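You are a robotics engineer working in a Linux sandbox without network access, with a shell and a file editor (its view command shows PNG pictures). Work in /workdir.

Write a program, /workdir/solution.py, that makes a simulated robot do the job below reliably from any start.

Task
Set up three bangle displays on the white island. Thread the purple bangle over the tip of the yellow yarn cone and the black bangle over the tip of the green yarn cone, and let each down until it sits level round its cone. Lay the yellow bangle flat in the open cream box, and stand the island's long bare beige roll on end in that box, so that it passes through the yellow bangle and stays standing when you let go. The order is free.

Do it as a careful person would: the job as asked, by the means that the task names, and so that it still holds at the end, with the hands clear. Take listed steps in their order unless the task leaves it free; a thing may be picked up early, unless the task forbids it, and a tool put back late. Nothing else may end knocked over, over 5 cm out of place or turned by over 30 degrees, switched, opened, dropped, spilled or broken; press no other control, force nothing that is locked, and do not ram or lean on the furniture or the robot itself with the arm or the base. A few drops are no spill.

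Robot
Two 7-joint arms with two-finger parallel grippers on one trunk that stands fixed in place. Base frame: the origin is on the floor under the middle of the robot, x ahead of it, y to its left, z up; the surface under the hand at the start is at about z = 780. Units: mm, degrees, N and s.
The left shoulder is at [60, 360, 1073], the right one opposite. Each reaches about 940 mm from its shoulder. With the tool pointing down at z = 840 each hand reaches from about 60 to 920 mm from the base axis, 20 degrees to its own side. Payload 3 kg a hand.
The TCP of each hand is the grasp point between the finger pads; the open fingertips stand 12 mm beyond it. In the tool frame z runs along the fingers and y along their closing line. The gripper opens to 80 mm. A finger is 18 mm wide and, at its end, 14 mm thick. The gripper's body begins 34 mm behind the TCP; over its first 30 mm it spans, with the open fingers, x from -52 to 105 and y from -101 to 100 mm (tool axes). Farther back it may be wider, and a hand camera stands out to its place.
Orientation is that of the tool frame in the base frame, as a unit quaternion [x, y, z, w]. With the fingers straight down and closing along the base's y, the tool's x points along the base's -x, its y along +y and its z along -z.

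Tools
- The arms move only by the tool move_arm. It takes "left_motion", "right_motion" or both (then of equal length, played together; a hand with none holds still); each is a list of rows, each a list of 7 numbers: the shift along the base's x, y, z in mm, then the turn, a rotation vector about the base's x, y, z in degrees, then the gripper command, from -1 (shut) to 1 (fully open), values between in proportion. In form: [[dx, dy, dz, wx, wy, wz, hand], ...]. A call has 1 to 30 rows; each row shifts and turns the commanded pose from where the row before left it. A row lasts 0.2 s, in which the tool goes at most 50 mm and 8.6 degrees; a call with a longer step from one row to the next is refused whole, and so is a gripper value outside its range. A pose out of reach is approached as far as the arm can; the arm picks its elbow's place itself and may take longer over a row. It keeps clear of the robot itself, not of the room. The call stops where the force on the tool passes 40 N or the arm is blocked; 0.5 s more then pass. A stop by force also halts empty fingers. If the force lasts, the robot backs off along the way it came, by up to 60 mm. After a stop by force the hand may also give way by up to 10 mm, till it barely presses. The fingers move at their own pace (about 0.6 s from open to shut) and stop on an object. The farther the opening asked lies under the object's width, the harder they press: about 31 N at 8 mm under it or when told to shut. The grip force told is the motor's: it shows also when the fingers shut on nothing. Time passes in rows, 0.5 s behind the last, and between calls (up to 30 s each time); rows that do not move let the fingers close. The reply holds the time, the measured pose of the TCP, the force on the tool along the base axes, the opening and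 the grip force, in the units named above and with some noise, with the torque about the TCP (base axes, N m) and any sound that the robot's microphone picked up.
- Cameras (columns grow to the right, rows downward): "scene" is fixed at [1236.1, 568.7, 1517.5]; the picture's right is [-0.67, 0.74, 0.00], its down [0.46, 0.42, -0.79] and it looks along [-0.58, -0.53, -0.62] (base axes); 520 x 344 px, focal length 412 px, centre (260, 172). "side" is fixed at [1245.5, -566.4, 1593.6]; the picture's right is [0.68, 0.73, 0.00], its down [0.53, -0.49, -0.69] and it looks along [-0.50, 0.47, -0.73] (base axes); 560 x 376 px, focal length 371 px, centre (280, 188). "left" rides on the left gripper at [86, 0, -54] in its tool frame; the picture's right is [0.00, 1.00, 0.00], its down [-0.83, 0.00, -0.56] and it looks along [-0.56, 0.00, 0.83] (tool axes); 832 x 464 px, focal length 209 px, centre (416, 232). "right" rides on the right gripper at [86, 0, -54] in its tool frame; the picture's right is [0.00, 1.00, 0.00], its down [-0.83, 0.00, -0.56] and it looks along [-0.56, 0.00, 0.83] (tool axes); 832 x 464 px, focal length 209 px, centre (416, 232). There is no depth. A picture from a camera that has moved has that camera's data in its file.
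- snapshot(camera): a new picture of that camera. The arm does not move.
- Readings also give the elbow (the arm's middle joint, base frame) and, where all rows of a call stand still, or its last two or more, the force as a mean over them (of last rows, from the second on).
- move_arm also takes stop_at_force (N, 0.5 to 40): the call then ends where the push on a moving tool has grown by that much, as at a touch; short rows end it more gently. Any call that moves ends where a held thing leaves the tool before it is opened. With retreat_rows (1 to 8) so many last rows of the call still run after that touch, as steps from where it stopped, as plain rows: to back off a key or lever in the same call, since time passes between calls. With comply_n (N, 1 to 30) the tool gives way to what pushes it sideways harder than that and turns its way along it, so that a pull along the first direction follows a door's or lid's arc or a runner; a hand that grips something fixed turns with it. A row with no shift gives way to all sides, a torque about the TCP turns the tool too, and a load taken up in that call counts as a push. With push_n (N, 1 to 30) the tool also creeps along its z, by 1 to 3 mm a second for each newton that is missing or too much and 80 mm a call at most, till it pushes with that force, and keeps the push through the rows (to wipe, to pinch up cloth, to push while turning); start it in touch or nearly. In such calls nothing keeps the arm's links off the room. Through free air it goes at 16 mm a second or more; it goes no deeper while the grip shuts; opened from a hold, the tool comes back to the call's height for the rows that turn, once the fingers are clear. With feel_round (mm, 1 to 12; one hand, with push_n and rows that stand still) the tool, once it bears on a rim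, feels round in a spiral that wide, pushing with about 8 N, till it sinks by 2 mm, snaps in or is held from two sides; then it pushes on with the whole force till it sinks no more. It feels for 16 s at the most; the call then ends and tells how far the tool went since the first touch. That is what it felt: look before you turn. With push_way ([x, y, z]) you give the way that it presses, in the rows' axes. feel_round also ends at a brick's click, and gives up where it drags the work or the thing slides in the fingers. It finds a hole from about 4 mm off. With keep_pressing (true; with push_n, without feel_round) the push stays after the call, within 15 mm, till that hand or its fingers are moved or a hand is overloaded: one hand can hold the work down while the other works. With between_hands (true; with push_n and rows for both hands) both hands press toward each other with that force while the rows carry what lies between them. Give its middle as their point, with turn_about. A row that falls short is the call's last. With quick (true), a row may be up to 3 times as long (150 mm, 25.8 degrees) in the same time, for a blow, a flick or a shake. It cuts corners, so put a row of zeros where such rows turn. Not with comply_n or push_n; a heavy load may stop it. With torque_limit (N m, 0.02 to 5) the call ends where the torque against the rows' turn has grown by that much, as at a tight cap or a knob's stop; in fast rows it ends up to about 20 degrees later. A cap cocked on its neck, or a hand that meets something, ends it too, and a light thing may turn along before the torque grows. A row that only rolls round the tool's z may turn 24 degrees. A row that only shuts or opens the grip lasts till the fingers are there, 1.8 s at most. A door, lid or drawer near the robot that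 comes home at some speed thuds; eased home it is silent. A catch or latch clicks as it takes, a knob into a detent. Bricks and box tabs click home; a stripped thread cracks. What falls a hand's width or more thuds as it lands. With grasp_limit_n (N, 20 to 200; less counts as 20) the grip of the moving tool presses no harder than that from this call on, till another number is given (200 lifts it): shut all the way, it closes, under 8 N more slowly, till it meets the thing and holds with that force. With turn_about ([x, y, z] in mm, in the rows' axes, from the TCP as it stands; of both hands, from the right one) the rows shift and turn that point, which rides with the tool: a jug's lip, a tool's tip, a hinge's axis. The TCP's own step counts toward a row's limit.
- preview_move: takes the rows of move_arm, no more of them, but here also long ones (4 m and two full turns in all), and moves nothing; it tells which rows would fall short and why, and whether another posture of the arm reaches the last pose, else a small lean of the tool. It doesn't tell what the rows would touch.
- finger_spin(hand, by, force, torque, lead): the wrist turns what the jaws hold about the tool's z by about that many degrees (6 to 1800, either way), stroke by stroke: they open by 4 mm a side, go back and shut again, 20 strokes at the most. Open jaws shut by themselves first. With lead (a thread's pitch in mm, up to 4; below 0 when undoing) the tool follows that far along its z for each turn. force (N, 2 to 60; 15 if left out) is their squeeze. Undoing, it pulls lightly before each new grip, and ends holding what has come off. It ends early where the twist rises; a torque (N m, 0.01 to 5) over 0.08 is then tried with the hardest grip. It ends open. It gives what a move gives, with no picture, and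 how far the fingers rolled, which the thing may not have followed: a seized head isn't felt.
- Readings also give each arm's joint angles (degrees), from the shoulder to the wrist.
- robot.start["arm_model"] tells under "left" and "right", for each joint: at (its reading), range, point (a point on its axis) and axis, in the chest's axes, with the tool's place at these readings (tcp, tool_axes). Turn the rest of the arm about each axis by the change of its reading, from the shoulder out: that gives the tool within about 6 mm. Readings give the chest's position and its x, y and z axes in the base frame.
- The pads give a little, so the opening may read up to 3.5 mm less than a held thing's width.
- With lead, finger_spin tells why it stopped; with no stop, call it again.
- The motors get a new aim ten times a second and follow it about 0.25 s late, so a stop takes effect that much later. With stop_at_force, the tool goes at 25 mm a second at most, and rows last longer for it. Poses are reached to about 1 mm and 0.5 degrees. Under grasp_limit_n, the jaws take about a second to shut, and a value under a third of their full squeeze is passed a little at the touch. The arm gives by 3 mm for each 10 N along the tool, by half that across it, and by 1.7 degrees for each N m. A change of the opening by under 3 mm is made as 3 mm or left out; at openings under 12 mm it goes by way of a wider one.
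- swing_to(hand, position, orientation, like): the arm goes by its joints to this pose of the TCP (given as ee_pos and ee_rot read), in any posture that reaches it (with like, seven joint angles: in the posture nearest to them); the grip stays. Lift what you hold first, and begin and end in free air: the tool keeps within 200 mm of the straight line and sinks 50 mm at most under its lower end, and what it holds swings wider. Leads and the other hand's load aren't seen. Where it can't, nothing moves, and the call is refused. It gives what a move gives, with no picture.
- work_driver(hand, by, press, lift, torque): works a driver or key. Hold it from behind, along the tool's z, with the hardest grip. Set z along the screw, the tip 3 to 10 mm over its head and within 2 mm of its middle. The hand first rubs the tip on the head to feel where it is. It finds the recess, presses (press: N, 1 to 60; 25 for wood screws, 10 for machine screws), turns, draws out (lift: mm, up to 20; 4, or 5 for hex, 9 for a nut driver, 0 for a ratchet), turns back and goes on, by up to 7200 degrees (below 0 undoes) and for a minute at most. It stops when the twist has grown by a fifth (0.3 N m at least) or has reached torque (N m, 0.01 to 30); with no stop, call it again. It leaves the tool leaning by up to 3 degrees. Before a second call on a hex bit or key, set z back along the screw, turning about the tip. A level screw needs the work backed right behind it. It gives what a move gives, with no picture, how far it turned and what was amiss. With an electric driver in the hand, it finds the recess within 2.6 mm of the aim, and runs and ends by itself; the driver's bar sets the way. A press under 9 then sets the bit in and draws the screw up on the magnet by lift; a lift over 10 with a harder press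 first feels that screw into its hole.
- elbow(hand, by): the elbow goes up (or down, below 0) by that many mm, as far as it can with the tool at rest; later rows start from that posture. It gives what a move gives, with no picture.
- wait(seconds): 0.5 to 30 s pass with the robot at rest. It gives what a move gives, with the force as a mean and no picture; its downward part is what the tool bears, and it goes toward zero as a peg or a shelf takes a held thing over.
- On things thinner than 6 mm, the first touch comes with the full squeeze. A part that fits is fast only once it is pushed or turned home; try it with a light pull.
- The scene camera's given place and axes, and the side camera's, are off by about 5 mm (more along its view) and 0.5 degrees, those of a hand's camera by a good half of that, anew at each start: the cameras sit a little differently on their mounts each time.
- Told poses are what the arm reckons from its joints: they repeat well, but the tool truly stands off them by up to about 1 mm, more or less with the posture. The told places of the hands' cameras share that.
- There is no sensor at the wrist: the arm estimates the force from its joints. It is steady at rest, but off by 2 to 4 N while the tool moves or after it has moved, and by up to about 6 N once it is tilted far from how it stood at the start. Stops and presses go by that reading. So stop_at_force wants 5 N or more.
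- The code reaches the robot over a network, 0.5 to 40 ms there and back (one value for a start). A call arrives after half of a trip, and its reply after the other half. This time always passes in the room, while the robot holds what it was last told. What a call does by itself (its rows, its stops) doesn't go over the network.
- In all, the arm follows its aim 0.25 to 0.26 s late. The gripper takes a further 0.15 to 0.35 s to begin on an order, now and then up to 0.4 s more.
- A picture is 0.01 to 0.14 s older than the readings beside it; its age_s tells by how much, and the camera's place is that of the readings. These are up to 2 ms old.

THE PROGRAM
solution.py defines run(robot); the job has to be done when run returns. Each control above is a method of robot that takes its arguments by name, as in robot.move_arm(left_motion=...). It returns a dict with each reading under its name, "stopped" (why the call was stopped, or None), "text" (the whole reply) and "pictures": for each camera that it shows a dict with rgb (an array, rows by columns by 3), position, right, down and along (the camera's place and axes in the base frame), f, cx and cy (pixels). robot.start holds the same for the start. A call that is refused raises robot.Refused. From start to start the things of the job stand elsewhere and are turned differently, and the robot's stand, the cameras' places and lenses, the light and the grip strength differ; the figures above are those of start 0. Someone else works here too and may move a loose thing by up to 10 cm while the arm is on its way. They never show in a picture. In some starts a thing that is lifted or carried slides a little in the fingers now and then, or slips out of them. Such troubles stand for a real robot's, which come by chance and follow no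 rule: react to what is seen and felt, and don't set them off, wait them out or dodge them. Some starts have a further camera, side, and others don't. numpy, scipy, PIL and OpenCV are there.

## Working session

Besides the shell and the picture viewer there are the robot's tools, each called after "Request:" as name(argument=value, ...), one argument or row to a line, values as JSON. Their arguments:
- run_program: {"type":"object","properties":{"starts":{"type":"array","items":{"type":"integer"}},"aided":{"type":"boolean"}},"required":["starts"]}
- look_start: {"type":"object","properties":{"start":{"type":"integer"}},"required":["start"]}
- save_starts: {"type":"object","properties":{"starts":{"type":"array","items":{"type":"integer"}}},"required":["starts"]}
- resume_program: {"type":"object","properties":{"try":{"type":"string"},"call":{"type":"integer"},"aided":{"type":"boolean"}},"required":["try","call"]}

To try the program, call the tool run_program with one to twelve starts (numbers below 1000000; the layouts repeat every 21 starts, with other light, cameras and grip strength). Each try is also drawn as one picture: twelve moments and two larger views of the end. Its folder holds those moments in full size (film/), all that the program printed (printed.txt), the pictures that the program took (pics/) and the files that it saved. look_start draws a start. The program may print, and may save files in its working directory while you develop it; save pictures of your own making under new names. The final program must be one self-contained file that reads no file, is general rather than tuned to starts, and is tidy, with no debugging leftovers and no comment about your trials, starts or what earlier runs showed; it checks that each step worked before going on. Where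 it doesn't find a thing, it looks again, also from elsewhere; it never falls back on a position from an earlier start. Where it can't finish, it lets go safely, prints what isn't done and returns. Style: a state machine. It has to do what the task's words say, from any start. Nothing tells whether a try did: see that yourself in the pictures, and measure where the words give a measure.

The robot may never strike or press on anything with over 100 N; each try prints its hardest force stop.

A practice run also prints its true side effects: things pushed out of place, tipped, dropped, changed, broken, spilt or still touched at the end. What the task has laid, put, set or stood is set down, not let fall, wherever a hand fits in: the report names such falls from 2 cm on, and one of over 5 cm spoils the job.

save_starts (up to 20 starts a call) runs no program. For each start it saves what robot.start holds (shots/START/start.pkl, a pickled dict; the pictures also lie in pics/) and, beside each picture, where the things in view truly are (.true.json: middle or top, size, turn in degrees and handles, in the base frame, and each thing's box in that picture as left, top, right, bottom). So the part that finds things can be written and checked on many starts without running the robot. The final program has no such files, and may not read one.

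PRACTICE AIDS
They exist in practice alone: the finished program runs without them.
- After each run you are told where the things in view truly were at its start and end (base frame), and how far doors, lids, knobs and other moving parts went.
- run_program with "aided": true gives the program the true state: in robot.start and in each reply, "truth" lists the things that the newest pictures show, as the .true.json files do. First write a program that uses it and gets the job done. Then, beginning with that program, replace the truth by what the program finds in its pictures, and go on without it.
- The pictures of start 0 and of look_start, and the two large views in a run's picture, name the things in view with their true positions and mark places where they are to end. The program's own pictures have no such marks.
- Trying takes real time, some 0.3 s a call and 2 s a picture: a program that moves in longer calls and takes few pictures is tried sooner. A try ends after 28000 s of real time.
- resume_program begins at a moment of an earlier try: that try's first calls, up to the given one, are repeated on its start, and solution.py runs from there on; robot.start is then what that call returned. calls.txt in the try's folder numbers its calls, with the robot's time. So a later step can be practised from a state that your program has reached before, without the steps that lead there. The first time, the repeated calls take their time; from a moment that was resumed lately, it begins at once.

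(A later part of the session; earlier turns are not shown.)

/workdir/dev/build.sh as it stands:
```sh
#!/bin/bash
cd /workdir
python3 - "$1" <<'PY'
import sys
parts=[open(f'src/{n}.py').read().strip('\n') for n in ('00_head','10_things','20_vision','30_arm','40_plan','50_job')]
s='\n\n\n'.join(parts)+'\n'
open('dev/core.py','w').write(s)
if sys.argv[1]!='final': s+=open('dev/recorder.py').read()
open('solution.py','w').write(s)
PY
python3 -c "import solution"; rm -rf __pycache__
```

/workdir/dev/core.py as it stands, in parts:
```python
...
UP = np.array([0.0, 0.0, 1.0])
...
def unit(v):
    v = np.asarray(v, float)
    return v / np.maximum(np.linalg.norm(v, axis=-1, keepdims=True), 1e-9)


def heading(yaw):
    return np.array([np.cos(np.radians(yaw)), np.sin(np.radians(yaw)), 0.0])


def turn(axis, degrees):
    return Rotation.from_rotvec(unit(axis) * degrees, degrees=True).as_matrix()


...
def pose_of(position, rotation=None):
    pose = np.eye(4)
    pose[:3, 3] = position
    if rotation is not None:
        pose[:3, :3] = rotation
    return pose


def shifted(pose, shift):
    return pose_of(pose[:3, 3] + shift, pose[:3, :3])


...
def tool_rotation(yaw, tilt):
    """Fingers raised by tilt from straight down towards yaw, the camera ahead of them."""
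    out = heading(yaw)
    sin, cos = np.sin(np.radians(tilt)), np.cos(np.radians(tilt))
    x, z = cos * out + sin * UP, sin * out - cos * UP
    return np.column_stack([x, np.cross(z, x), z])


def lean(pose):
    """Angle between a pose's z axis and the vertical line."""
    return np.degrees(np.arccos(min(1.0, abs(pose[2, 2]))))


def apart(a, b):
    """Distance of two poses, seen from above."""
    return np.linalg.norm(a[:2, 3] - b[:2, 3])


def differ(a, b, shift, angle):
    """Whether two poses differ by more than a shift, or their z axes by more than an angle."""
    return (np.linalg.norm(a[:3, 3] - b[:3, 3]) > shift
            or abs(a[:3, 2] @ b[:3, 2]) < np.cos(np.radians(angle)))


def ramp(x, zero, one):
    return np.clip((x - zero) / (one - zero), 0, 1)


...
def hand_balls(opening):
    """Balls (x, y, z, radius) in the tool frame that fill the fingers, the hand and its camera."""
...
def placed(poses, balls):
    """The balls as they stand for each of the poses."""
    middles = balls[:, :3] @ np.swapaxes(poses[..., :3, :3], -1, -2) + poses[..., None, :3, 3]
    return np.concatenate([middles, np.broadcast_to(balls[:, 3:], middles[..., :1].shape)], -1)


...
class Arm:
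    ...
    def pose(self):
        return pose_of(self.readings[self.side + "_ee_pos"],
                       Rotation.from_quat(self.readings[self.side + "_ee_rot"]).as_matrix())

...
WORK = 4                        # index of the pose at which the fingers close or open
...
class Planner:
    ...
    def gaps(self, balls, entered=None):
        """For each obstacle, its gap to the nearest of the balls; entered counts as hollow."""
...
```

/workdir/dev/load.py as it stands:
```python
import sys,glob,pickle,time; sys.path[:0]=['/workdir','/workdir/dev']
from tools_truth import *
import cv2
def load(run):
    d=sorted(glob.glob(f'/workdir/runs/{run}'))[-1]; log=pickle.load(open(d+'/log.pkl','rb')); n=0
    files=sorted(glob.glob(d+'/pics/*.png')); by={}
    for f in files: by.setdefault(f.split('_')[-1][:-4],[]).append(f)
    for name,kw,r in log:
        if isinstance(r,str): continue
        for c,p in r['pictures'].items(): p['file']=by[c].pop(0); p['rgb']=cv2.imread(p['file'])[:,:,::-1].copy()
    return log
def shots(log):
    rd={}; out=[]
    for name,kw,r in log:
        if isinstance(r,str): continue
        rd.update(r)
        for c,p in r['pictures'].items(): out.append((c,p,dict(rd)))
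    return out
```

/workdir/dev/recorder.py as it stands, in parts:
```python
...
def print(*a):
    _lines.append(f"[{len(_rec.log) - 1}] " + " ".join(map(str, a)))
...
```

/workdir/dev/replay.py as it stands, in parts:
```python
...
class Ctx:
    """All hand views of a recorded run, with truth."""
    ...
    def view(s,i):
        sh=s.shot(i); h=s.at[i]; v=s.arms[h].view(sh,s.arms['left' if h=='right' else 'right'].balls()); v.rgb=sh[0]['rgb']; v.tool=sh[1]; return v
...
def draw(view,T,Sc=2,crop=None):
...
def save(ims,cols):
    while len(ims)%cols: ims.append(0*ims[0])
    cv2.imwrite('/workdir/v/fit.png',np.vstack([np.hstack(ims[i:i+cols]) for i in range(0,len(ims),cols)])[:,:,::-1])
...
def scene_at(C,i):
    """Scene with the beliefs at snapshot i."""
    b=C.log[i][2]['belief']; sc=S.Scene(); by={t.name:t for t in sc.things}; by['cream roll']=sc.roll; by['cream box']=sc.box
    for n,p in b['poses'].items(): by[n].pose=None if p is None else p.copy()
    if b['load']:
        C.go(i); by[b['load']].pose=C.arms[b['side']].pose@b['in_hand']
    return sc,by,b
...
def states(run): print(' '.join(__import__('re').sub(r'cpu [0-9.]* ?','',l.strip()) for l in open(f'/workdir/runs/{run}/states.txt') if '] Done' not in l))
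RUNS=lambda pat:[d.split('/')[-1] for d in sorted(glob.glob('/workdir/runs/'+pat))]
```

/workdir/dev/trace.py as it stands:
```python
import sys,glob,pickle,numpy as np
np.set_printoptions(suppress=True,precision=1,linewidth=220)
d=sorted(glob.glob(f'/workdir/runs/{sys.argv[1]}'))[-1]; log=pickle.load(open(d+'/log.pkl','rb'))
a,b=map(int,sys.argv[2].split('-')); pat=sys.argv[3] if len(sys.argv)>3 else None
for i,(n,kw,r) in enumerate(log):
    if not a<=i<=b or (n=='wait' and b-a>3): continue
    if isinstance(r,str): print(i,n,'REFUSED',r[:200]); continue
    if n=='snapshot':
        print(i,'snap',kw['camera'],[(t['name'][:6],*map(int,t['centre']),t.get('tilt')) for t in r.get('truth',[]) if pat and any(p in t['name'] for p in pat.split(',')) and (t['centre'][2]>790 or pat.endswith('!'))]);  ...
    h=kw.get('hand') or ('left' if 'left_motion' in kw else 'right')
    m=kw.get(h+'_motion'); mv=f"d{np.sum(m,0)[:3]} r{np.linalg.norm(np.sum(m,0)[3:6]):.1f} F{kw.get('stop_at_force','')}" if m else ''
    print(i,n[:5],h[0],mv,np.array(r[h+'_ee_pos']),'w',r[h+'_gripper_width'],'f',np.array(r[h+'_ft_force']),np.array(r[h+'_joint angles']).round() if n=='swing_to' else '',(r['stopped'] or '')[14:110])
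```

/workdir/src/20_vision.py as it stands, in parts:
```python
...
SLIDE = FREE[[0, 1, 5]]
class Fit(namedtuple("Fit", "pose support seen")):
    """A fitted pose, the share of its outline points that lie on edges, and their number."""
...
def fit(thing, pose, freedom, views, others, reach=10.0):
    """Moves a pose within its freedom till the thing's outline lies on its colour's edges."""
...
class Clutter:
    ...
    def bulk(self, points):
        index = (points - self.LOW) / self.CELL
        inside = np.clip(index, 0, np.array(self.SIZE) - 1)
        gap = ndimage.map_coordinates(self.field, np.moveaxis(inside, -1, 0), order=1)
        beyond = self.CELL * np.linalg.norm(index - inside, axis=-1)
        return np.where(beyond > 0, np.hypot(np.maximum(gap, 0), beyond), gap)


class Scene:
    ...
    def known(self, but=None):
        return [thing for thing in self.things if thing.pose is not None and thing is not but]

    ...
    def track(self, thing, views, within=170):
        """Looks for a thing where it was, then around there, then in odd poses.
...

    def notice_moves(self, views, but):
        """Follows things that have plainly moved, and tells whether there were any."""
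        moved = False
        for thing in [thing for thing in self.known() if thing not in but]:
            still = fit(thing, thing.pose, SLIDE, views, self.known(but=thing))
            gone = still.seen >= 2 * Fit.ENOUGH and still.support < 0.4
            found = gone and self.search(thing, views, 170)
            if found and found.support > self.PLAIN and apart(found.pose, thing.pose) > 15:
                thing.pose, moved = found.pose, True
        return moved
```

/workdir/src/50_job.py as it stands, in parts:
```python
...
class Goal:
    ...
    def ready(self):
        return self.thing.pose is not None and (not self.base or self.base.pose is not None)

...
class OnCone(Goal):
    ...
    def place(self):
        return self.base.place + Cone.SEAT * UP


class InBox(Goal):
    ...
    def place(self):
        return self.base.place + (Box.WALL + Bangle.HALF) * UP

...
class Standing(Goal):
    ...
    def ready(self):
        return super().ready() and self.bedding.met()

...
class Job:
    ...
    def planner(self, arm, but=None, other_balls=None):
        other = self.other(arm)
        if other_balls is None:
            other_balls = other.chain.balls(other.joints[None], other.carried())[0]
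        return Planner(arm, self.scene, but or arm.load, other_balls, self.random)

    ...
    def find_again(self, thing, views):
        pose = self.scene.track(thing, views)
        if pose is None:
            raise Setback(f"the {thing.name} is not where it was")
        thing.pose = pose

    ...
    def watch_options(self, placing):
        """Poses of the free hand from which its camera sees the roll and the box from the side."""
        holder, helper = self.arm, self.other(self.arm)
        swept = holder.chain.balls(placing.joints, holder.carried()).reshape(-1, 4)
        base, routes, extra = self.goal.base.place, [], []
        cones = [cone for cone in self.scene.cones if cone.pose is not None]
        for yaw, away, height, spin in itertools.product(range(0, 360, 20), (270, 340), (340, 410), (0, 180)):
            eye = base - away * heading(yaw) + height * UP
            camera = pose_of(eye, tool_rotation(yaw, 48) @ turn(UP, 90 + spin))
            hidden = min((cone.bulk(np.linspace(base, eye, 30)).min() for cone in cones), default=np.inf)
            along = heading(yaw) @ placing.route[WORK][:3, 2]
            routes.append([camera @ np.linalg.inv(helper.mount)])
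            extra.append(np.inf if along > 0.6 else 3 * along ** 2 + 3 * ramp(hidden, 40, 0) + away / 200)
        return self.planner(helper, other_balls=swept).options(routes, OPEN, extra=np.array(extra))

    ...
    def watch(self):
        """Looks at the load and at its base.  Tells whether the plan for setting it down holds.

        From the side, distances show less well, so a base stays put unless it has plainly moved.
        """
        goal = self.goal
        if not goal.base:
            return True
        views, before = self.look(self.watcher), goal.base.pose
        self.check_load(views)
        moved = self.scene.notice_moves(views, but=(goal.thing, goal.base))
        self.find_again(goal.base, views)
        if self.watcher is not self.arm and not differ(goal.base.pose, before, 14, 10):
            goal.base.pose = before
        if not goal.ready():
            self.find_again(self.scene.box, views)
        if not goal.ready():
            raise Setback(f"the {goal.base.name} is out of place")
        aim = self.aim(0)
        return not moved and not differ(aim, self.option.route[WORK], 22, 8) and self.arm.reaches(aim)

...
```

```bash
cd /workdir; cat > dev/t96.py <<'E'
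from replay import *
for r in ('016_start301','016_start309','016_start311'): states(r); print()
E
dev/py dev/t96.py | cut -c1-1500; python3 dev/trace.py 016_start301 104-113 'bangle!' | cut -c1-250;  python3 dev/trace.py 016_start311 160-204 'bangle,small' | grep -v swing | cut -c1-200
```

```text
<begin 0-2 > <survey 2-28 > <choose 28-28 left purple bangle OnCone cost 1.8> <reach 28-40 > <grasp 40-44 > <carry 44-47 cost 2.0> <line_up 47-53 > <lower 53-57 > <release 57-65 > <choose 65-65 right black bangle OnCone cost 1.6> <reach 65-79 > <grasp 79-83 > <carry 83-85 cost 2.0> <line_up 85-91 > <lower 91-95 > <release 95-105 > <choose 105-105 left yellow bangle InBox cost 1.3> <reach 105-113 > [113] Setback: the yellow bangle is not where it was. <recover 113-118 > <survey 118-140 > <choose 140-140 left yellow bangle InBox cost 1.4> <reach 140-150 > <grasp 150-154 > <carry 154-157 cost 4.4> <line_up 157-166 > <lower 166-170 > <release 170-178 > <choose 178-178 right roll Standing cost 0.7> <reach 178-187 > <grasp 187-189 > <carry 189-196 cost 0.9> <line_up 196-205 > <lower 205-209 > <release 209-222 > <choose 222-222 right roll Standing cost 0.7> <survey 222-244 > <choose 244-244 right roll Standing cost 0.7>

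<begin 0-2 > <survey 2-27 > <choose 27-27 left purple bangle OnCone cost 1.5> <reach 27-39 > <grasp 39-43 > <carry 43-45 cost 1.8> <line_up 45-51 > <lower 51-55 > <release 55-63 > <choose 63-63 left yellow bangle InBox cost 1.0> <reach 63-71 > <grasp 71-75 > <carry 75-77 cost 2.5> <line_up 77-86 > <lower 86-90 > <release 90-97 > <choose 97-97 right roll Standing cost 0.6> <reach 97-107 > <grasp 107-109 > <carry 109-116 cost 0.7> <line_up 116-125 > <lower 125-129 > <release 129-142 > <choose 142-142 right roll Standing cost 0.6> [142] Setback: what is left cannot be seen or reached. <recover 142-143 > <survey 143-165 > <choose 165-165 right black bangle OnCone cost 1.5> <reach 165-177 > <grasp 177-181 > <carry 181-183 cost 3.0> <line_up 183-192 > <lower 192-196 > <release 196-203 > <choose 203-203 right black bangle OnCone cost 1.5> <survey 203-225 > <choose 225-225 right black bangle OnCone cost 1.5>

<begin 0-2 > <survey 2-27 > <choose 27-27 left purple bangle OnCone cost 1.7> <reach 27-39 > <grasp 39-41 > [41] Setback: the purple bangle is not in the left hand. <recover 41-47 > <survey 47-69 > <choose 69-69 left purple bangle OnCone cost 1.7> <reach 69-80 > <grasp 80-84 > <carry 84-86 cost 1.8> <line_up 86-92 > <lower 92-96 > <release 96-104 > <choose 104-104 right black bangle OnCone cost 1.6> <reach 104-116 > <grasp 116-120 > <carry 120-122 cost 2.2> <line_up 122-128 > <lower 128-132 > <release 132-139 > <choose 139-139 right yellow bangle InBox cost 1.2> <reach 139-150 > <grasp 150-154 > <carry 154-155 cost 3.1> <line_up 155-161 > <lower 161-165 > <release 165-172 > <choose 172-172 right roll Standing cost 1.0> <reach 172-185 > <grasp 185-187 > <carry 187-198 cost 1.5> <line_up 198-204 > [204] Setback: the yellow bangle is out of place. <recover 204-206 > <carry 206-213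 cost 0.6> <line_up 213-215 > <lower 215-217 > <release 217-225 > <choose 225-225 right yellow bangle InBox cost 5.2> <reach 225-231 > <choose 231-231 right roll Standing cost 0.8> <reach 231-242 > <grasp 242-244 > <carry 244-251 cost 1.1> <line_up 251-257 > <lower 257-261 > <release 261-275 > <choose 275-275 right roll Standing cost 0.8> <survey 275-297 > <choose 297-297 right roll Standing cost 0.8>

104 swing r  [ 604.3 -409.8 1268.9] w 80.1 f [ 1.5  0.8 -2.4] [  12.  -20.  -17.  121.    0.   48. -125.] 
105 swing r  [ 540.4 -419.6 1289.7] w 80.1 f [ 1.9  0.5 -1.6] [  20.  -35.  -22.  130.  -15.   49. -176.] 
106 move_ l d[0. 0. 0.] r0.0 F [ 540.5  419.6 1289.9] w 13.8 f [-1.5  0.4 -0.7]  
107 swing l  [ 616.2  309.2 1130.8] w 13.8 f [-1.9  0.   0.3] [  19.   -8.  -10.  124.  -22.   49. -120.] 
108 swing l  [611.8 208.3 917.9] w 13.8 f [-0.9  0.4 -0.8] [ 20.  18.   0. 120. -29.  49. -64.] 
110 snap left []
111 move_ l d[  0.2  -0.6 -79.6] r0.3 F [612.2 207.8 838.6] w 13.8 f [-1.7  0.4 -0.8]  
113 snap left []
161 snap right [('bangle', 867, 197, 878, 3), ('bangle', 715, -207, 877, 0), ('bangle', 837, -139, 848, 0), ('small ', 837, -139, 802, 0)]
162 move_ r d[ -1.   -0.1 -79.9] r0.1 F5 [ 837.2 -139.9  801. ] w 34.5 f [-1.1  0.9  0. ]   23 (right hand): the force on the tool changed by as much as was asked; the commanded pose now 
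163 move_ r d[ -1.2  -0.3 -23.7] r0.1 F5 [ 837.3 -139.8  801. ] w 34.5 f [-1.5  0.8  0.1]   3 (right hand): the force on the tool changed by as much as was asked; the commanded pose now l
165 snap right [('bangle', 867, 197, 878, 3), ('bangle', 715, -207, 877, 0), ('bangle', 838, -139, 792, 0), ('small ', 837, -139, 802, 0)]
166 move_ r d[0. 0. 0.] r0.0 F [ 837.3 -139.7  801. ] w 13.6 f [-0.5  1.2 -0.3]  
167 move_ r d[  0.   0. 100.] r0.0 F [ 836.8 -140.   901.1] w 13.6 f [ 0.  -0.7 -1.8]  
169 snap right [('bangle', 867, 197, 878, 3), ('bangle', 715, -207, 877, 0), ('bangle', 845, -136, 792, 0), ('small ', 837, -140, 802, 0)]
172 move_ r d[0. 0. 0.] r0.0 F [ 540.1 -420.2 1290.3] w 80.0 f [-1.3  1.3 -3.3]  
173 move_ r d[0. 0. 0.] r0.0 F [ 540.1 -420.2 1290.3] w 73.9 f [-1.3  1.3 -3.4]  
181 snap right [('bangle', 867, 197, 878, 3), ('bangle', 715, -207, 877, 0), ('bangle', 845, -136, 792, 0), ('small ', 837, -140, 802, 0)]
182 move_ r d[ -0.7  -0.6 -80. ] r0.5 F [ 603.9 -126.1  842.4] w 73.9 f [-2.8  0.3 -1.3]  
184 snap right [('bangle', 867, 197, 878, 3), ('bangle', 715, -207, 877, 0), ('bangle', 845, -136, 792, 0), ('small ', 837, -140, 802, 0)]
185 move_ r d[  0.2  -1.5 -40.3] r0.4 F6 [ 604.  -128.   801.7] w 73.9 f [-1.   1.2 -1.2]  
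186 move_ r d[0. 0. 0.] r0.0 F [ 603.5 -127.3  801.9] w 40.9 f [-0.5  0.4 -1.9]  
187 move_ r d[  0.   0. 110.] r0.0 F [ 603.8 -127.7  912.3] w 40.9 f [-1.2  1.8 -3.3]  
200 snap left [('bangle', 867, 197, 878, 3), ('bangle', 715, -207, 877, 0), ('bangle', 845, -136, 792, 0), ('small ', 837, -140, 802, 0)]
201 move_ r d[ 1.  -0.1  0. ] r0.4 F [ 844.  -136.7 1024.5] w 40.9 f [ 2.4 -2.4 -3.8]  
202 move_ r d[  0.1  -0.5 -44.9] r0.4 F6 [ 844.5 -137.   980. ] w 40.9 f [ 2.  -1.3 -2.2]  
204 snap left [('bangle', 867, 197, 878, 3), ('bangle', 715, -207, 877, 0), ('bangle', 845, -136, 792, 0), ('small ', 837, -140, 802, 0)]
```

```bash
cd /workdir; cat > dev/t96.py <<'E'
from replay import *
ims=[]
for run,i in (('016_start301',113),('016_start311',204)):
    C=Ctx(run)
    sc,by,b=scene_at(C,i); v=C.view(i); t=by['yellow bangle']
    print(run,i,t.place,[ (x['name'],x['centre']) for x in C.log[i][2]['truth'] if x['name']=='bangle'])
    f=S.fit(t,t.pose,S.SLIDE,[v],sc.known(but=t),14); print(f.pose[:3,3],f.support,f.seen)
    p=sc.track(t,[v]); print(p if p is None else (p[:3,3],S.lean(p)))
    if p is not None:
        f=S.fit(t,p,S.FREE,[v],sc.known(but=t),2); print('odd',f.support,f.seen)
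    if '301' in run:
        ims+= [draw(v,sc.things,1)]
        print(C.log[140][2] is None,[ (x['centre']) for x in C.log[126][2].get('truth',[]) if x['name']=='bangle'],[scene_at(C,k)[1]['yellow bangle'].place for k in C.at if 140<k<150])
    else: ims+=[cv2.resize(draw(v,sc.things,4,(312,200,520,316)),(832,464))]
C=Ctx('016_start309'); 
for k in C.at:
    if 27<k<40 or 165<k<172:
        sc,by,b=scene_at(C,k); print(k,{n:(None if by[n].pose is None else by[n].place.round()) for n in('black bangle','green cone')})
save(ims,2)
E
dev/py dev/t96.py
```

```text
016_start301 113 [612.5 209.7 788. ] [('bangle', [802.0, -144.0, 878.0]), ('bangle', [861.0, -428.0, 878.0]), ('bangle', [595.0, 137.0, 788.0])]
[610.3 204.1 788. ] 0.0945945945945946 74
None
False [[802.0, -144.0, 878.0], [861.0, -428.0, 878.0], [595.0, 137.0, 788.0]] [array([594.9, 139.4, 788. ]), array([595.3, 136.7, 788. ])]
016_start311 204 [ 844.  -137.6  792. ] [('bangle', [867.0, 197.0, 878.0]), ('bangle', [715.0, -207.0, 877.0]), ('bangle', [845.0, -136.0, 792.0]), ('bangle', [610.0, -350.0, 788.0])]
[ 844.2 -137.5  792. ] 1.0 19
(array([ 843.2, -136.3,  806.4]), np.float64(23.69465852083124))
odd 0.88 25
32 {'black bangle': array([ 652., -258.,  788.]), 'green cone': array([ 918., -317.,  780.])}
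35 {'black bangle': array([ 652., -258.,  788.]), 'green cone': array([ 918., -317.,  780.])}
38 {'black bangle': array([ 652., -258.,  788.]), 'green cone': array([ 918., -317.,  780.])}
170 {'black bangle': array([ 652., -258.,  788.]), 'green cone': array([ 919., -316.,  780.])}
```

View /workdir/v/fit.png

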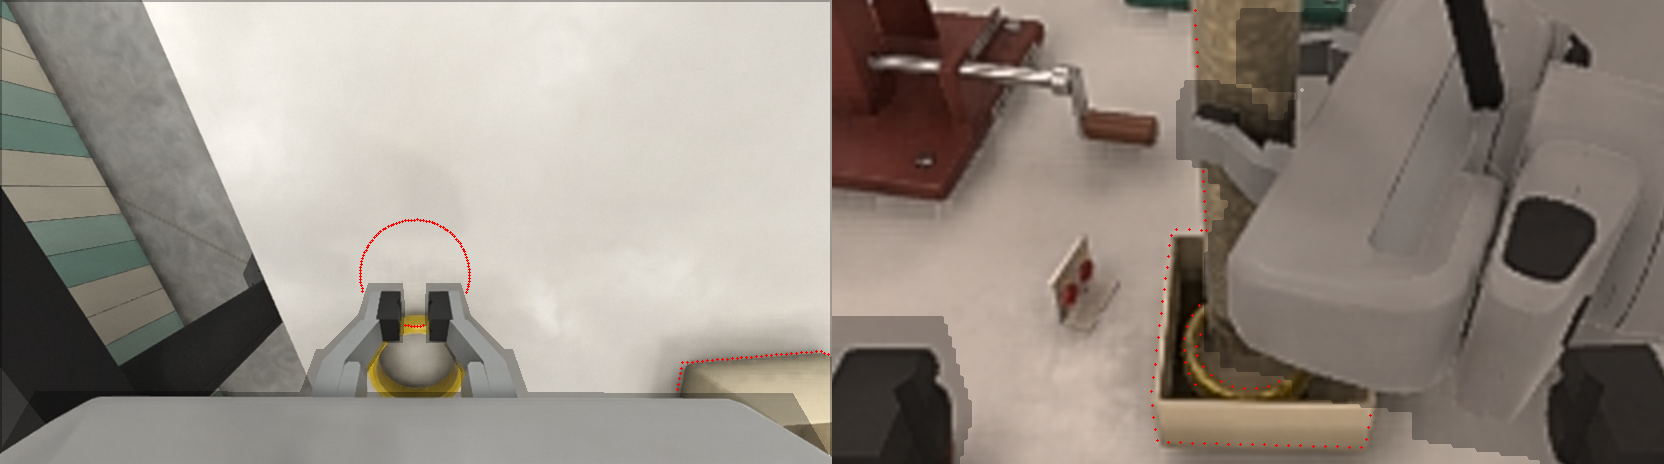

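```bash
cd /workdir; python3 - <<'E'
p='src/50_job.py'; s=open(p).read()
old=s[s.index("        base, routes, extra = self.goal.base.place"):s.index("        return self.planner(helper, other_balls=swept)")]
new='''        hand = placed(placing.route[WORK - 2:WORK + 1], hand_balls(holder.opening)).reshape(-1, 4)
        base, routes, extra = self.goal.base.place, [], []
        cones = [cone for cone in self.scene.cones if cone.pose is not None]
        for yaw, away, height, spin in itertools.product(range(0, 360, 20), (270, 340), (340, 410), (0, 180)):
            eye = base - away * heading(yaw) + height * UP
            camera = pose_of(eye, tool_rotation(yaw, 48) @ turn(UP, 90 + spin))
            sight = np.linspace(base, eye, 30)
            past_hand = np.linalg.norm(sight[:, None] - hand[:, :3], axis=2) - hand[:, 3]
            free = min(gaps.min() for gaps in (past_hand + 15, *(cone.bulk(sight) for cone in cones)))
            along = heading(yaw) @ placing.route[WORK][:3, 2]
            routes.append([camera @ np.linalg.inv(helper.mount)])
            extra.append(np.inf if along > 0.6 else 3 * along ** 2 + 3 * ramp(free, 40, 0) + away / 200)
'''
s=s.replace(old,new)
old=s[s.index("        self.find_again(goal.base, views)\n"):s.index("        if not goal.ready():\n            self.find_again(self.scene.box")]
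new='''        from_side = self.watcher is not self.arm
        if not (from_side and self.scene.stays(goal.base, views)):
            self.find_again(goal.base, views)
        if from_side and not differ(goal.base.pose, before, 14, 10):
            goal.base.pose = before
'''
s=s.replace(old,new)
open(p,'w').write(s)
p='src/20_vision.py'; s=open(p).read()
s=s.replace('''    def notice_moves(self''','''    def stays(self, thing, views):
        """Whether what shows of a thing, even if that is little, plainly lies where it should."""
        still = fit(thing, thing.pose, SLIDE, views, self.known(but=thing))
        return still.support > self.PLAIN and 2 * still.seen >= Fit.ENOUGH and apart(still.pose, thing.pose) < 8

    def notice_moves(self''')
open(p,'w').write(s)
E
dev/build.sh; awk 'length>110' dev/core.py; cat > dev/t100.py <<'E'
from replay import *
R=[]
for run in RUNS('01[4-6]_*'):
    C=Ctx(run)
    for i,c in C.at.items():
        b=C.log[i][2].get('belief')
        if not b or b['load']!='roll' or b['state']!='line_up' or c==b['side']: continue
        sc,by,b=scene_at(C,i); v=C.view(i); a=C.arms[b['side']]; t=by['yellow bangle']
        if a.pose[2,3]-a.pose[2,:3]@b['in_hand'][:3,3]*0>0 and sc.roll.place[2]>965: continue
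        hand=S.placed(np.array([S.shifted(a.pose,d*S.UP) for d in (7,-11,-30)]),S.hand_balls(41)).reshape(-1,4)
        sight=np.linspace(t.place,v.camera[:3,3],30)
        past=(np.linalg.norm(sight[:,None]-hand[:,:3],axis=2)-hand[:,3]).min()
        f=S.fit(t,t.pose,S.SLIDE,[v],sc.known(but=t))
        R.append((round(past),f.seen,round(float(S.unit((t.place-v.camera[:3,3])*[1,1,0])@a.pose[:3,2]),2),int(sc.stays(t,[v]))))
print(sorted(R))
E
dev/py dev/t100.py
```

```text
        return still.support > self.PLAIN and 2 * still.seen >= Fit.ENOUGH and apart(still.pose, thing.pose) < 8
[(-5, 19, 0.42, 1), (-1, 33, 0.42, 1), (19, 28, 0.18, 1), (20, 29, 0.17, 1), (22, 36, 0.17, 1), (22, 40, 0.17, 1), (31, 34, 0.09, 1), (38, 40, -0.0, 1), (38, 40, 0.01, 1), (39, 41, 0.09, 1), (39, 41, 0.09, 1), (39, 42, 0.09, 1), (42, 39, -0.0, 1), (42, 40, -0.09, 1), (46, 42, -0.09, 1), (47, 37, -0.09, 1), (47, 37, -0.09, 1), (47, 39, -0.09, 1), (47, 39, -0.08, 1), (47, 40, -0.09, 1), (48, 39, -0.08, 1), (48, 41, -0.09, 1), (49, 39, -0.09, 1), (49, 40, -0.09, 1), (49, 40, -0.09, 1), (49, 40, -0.08, 1), (49, 41, -0.09, 1), (49, 41, -0.08, 1), (50, 40, -0.08, 1), (51, 38, -0.0, 1), (54, 40, -0.08, 1), (55, 40, -0.17, 1), (56, 37, -0.09, 1), (56, 41, -0.17, 1), (65, 38, -0.17, 0), (65, 41, -0.17, 0), (65, 43, -0.26, 1), (67, 42, -0.17, 1)]
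```

```bash
cd /workdir; python3 - <<'E'
p='src/50_job.py'; s=open(p).read()
s=s.replace("for gaps in (past_hand + 15, *","for gaps in (past_hand, *")
open(p,'w').write(s)
p='src/20_vision.py'; s=open(p).read()
s=s.replace('''        return still.support > self.PLAIN and 2 * still.seen >= Fit.ENOUGH and apart(still.pose, thing.pose) < 8
''','''        plain = still.support > self.PLAIN and still.seen >= Fit.ENOUGH / 2
        return plain and apart(still.pose, thing.pose) < 8
''')
open(p,'w').write(s)
E
dev/build.sh final; awk 'length>110' solution.py; tail -5 solution.py; grep -n "open(\|pickle\|truth\|import" solution.py; sed -n '/def watch_options/,/# States/p' solution.py
```

```text
        self.park()


def run(robot):
    Job(robot).run()
10:import itertools
11:from collections import Counter, namedtuple
13:import cv2
14:import numpy as np
15:from scipy import ndimage, optimize
16:from scipy.spatial.transform import Rotation
    def watch_options(self, placing):
        """Poses of the free hand from which its camera sees the roll and the box from the side."""
        holder, helper = self.arm, self.other(self.arm)
        swept = holder.chain.balls(placing.joints, holder.carried()).reshape(-1, 4)
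        hand = placed(placing.route[WORK - 2:WORK + 1], hand_balls(holder.opening)).reshape(-1, 4)
        base, routes, extra = self.goal.base.place, [], []
        cones = [cone for cone in self.scene.cones if cone.pose is not None]
        for yaw, away, height, spin in itertools.product(range(0, 360, 20), (270, 340), (340, 410), (0, 180)):
            eye = base - away * heading(yaw) + height * UP
            camera = pose_of(eye, tool_rotation(yaw, 48) @ turn(UP, 90 + spin))
            sight = np.linspace(base, eye, 30)
            past_hand = np.linalg.norm(sight[:, None] - hand[:, :3], axis=2) - hand[:, 3]
            free = min(gaps.min() for gaps in (past_hand, *(cone.bulk(sight) for cone in cones)))
            along = heading(yaw) @ placing.route[WORK][:3, 2]
            routes.append([camera @ np.linalg.inv(helper.mount)])
            extra.append(np.inf if along > 0.6 else 3 * along ** 2 + 3 * ramp(free, 40, 0) + away / 200)
        return self.planner(helper, other_balls=swept).options(routes, OPEN, extra=np.array(extra))

    def aim(self, height):
        """The tool pose that holds the load as its goal wants it, at a height above its place."""
        rotation, in_hand = self.option.route[WORK][:3, :3], self.arm.in_hand
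        axis = rotation @ in_hand[:3, 2]
        rotation = bend(axis, self.goal.axis * np.sign(self.goal.axis @ axis)) @ rotation
        return pose_of(self.goal.place + (height + self.drop) * UP - rotation @ in_hand[:3, 3], rotation)

    def watch(self):
        """Looks at the load and at its base.  Tells whether the plan for setting it down holds.

        From the side, distances show less well, so a base stays put unless it has plainly moved.
        """
        goal = self.goal
        if not goal.base:
            return True
        views, before = self.look(self.watcher), goal.base.pose
        self.check_load(views)
        moved = self.scene.notice_moves(views, but=(goal.thing, goal.base))
        from_side = self.watcher is not self.arm
        if not (from_side and self.scene.stays(goal.base, views)):
            self.find_again(goal.base, views)
        if from_side and not differ(goal.base.pose, before, 14, 10):
            goal.base.pose = before
        if not goal.ready():
            self.find_again(self.scene.box, views)
        if not goal.ready():
            raise Setback(f"the {goal.base.name} is out of place")
        aim = self.aim(0)
        return not moved and not differ(aim, self.option.route[WORK], 22, 8) and self.arm.reaches(aim)

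    # States
```

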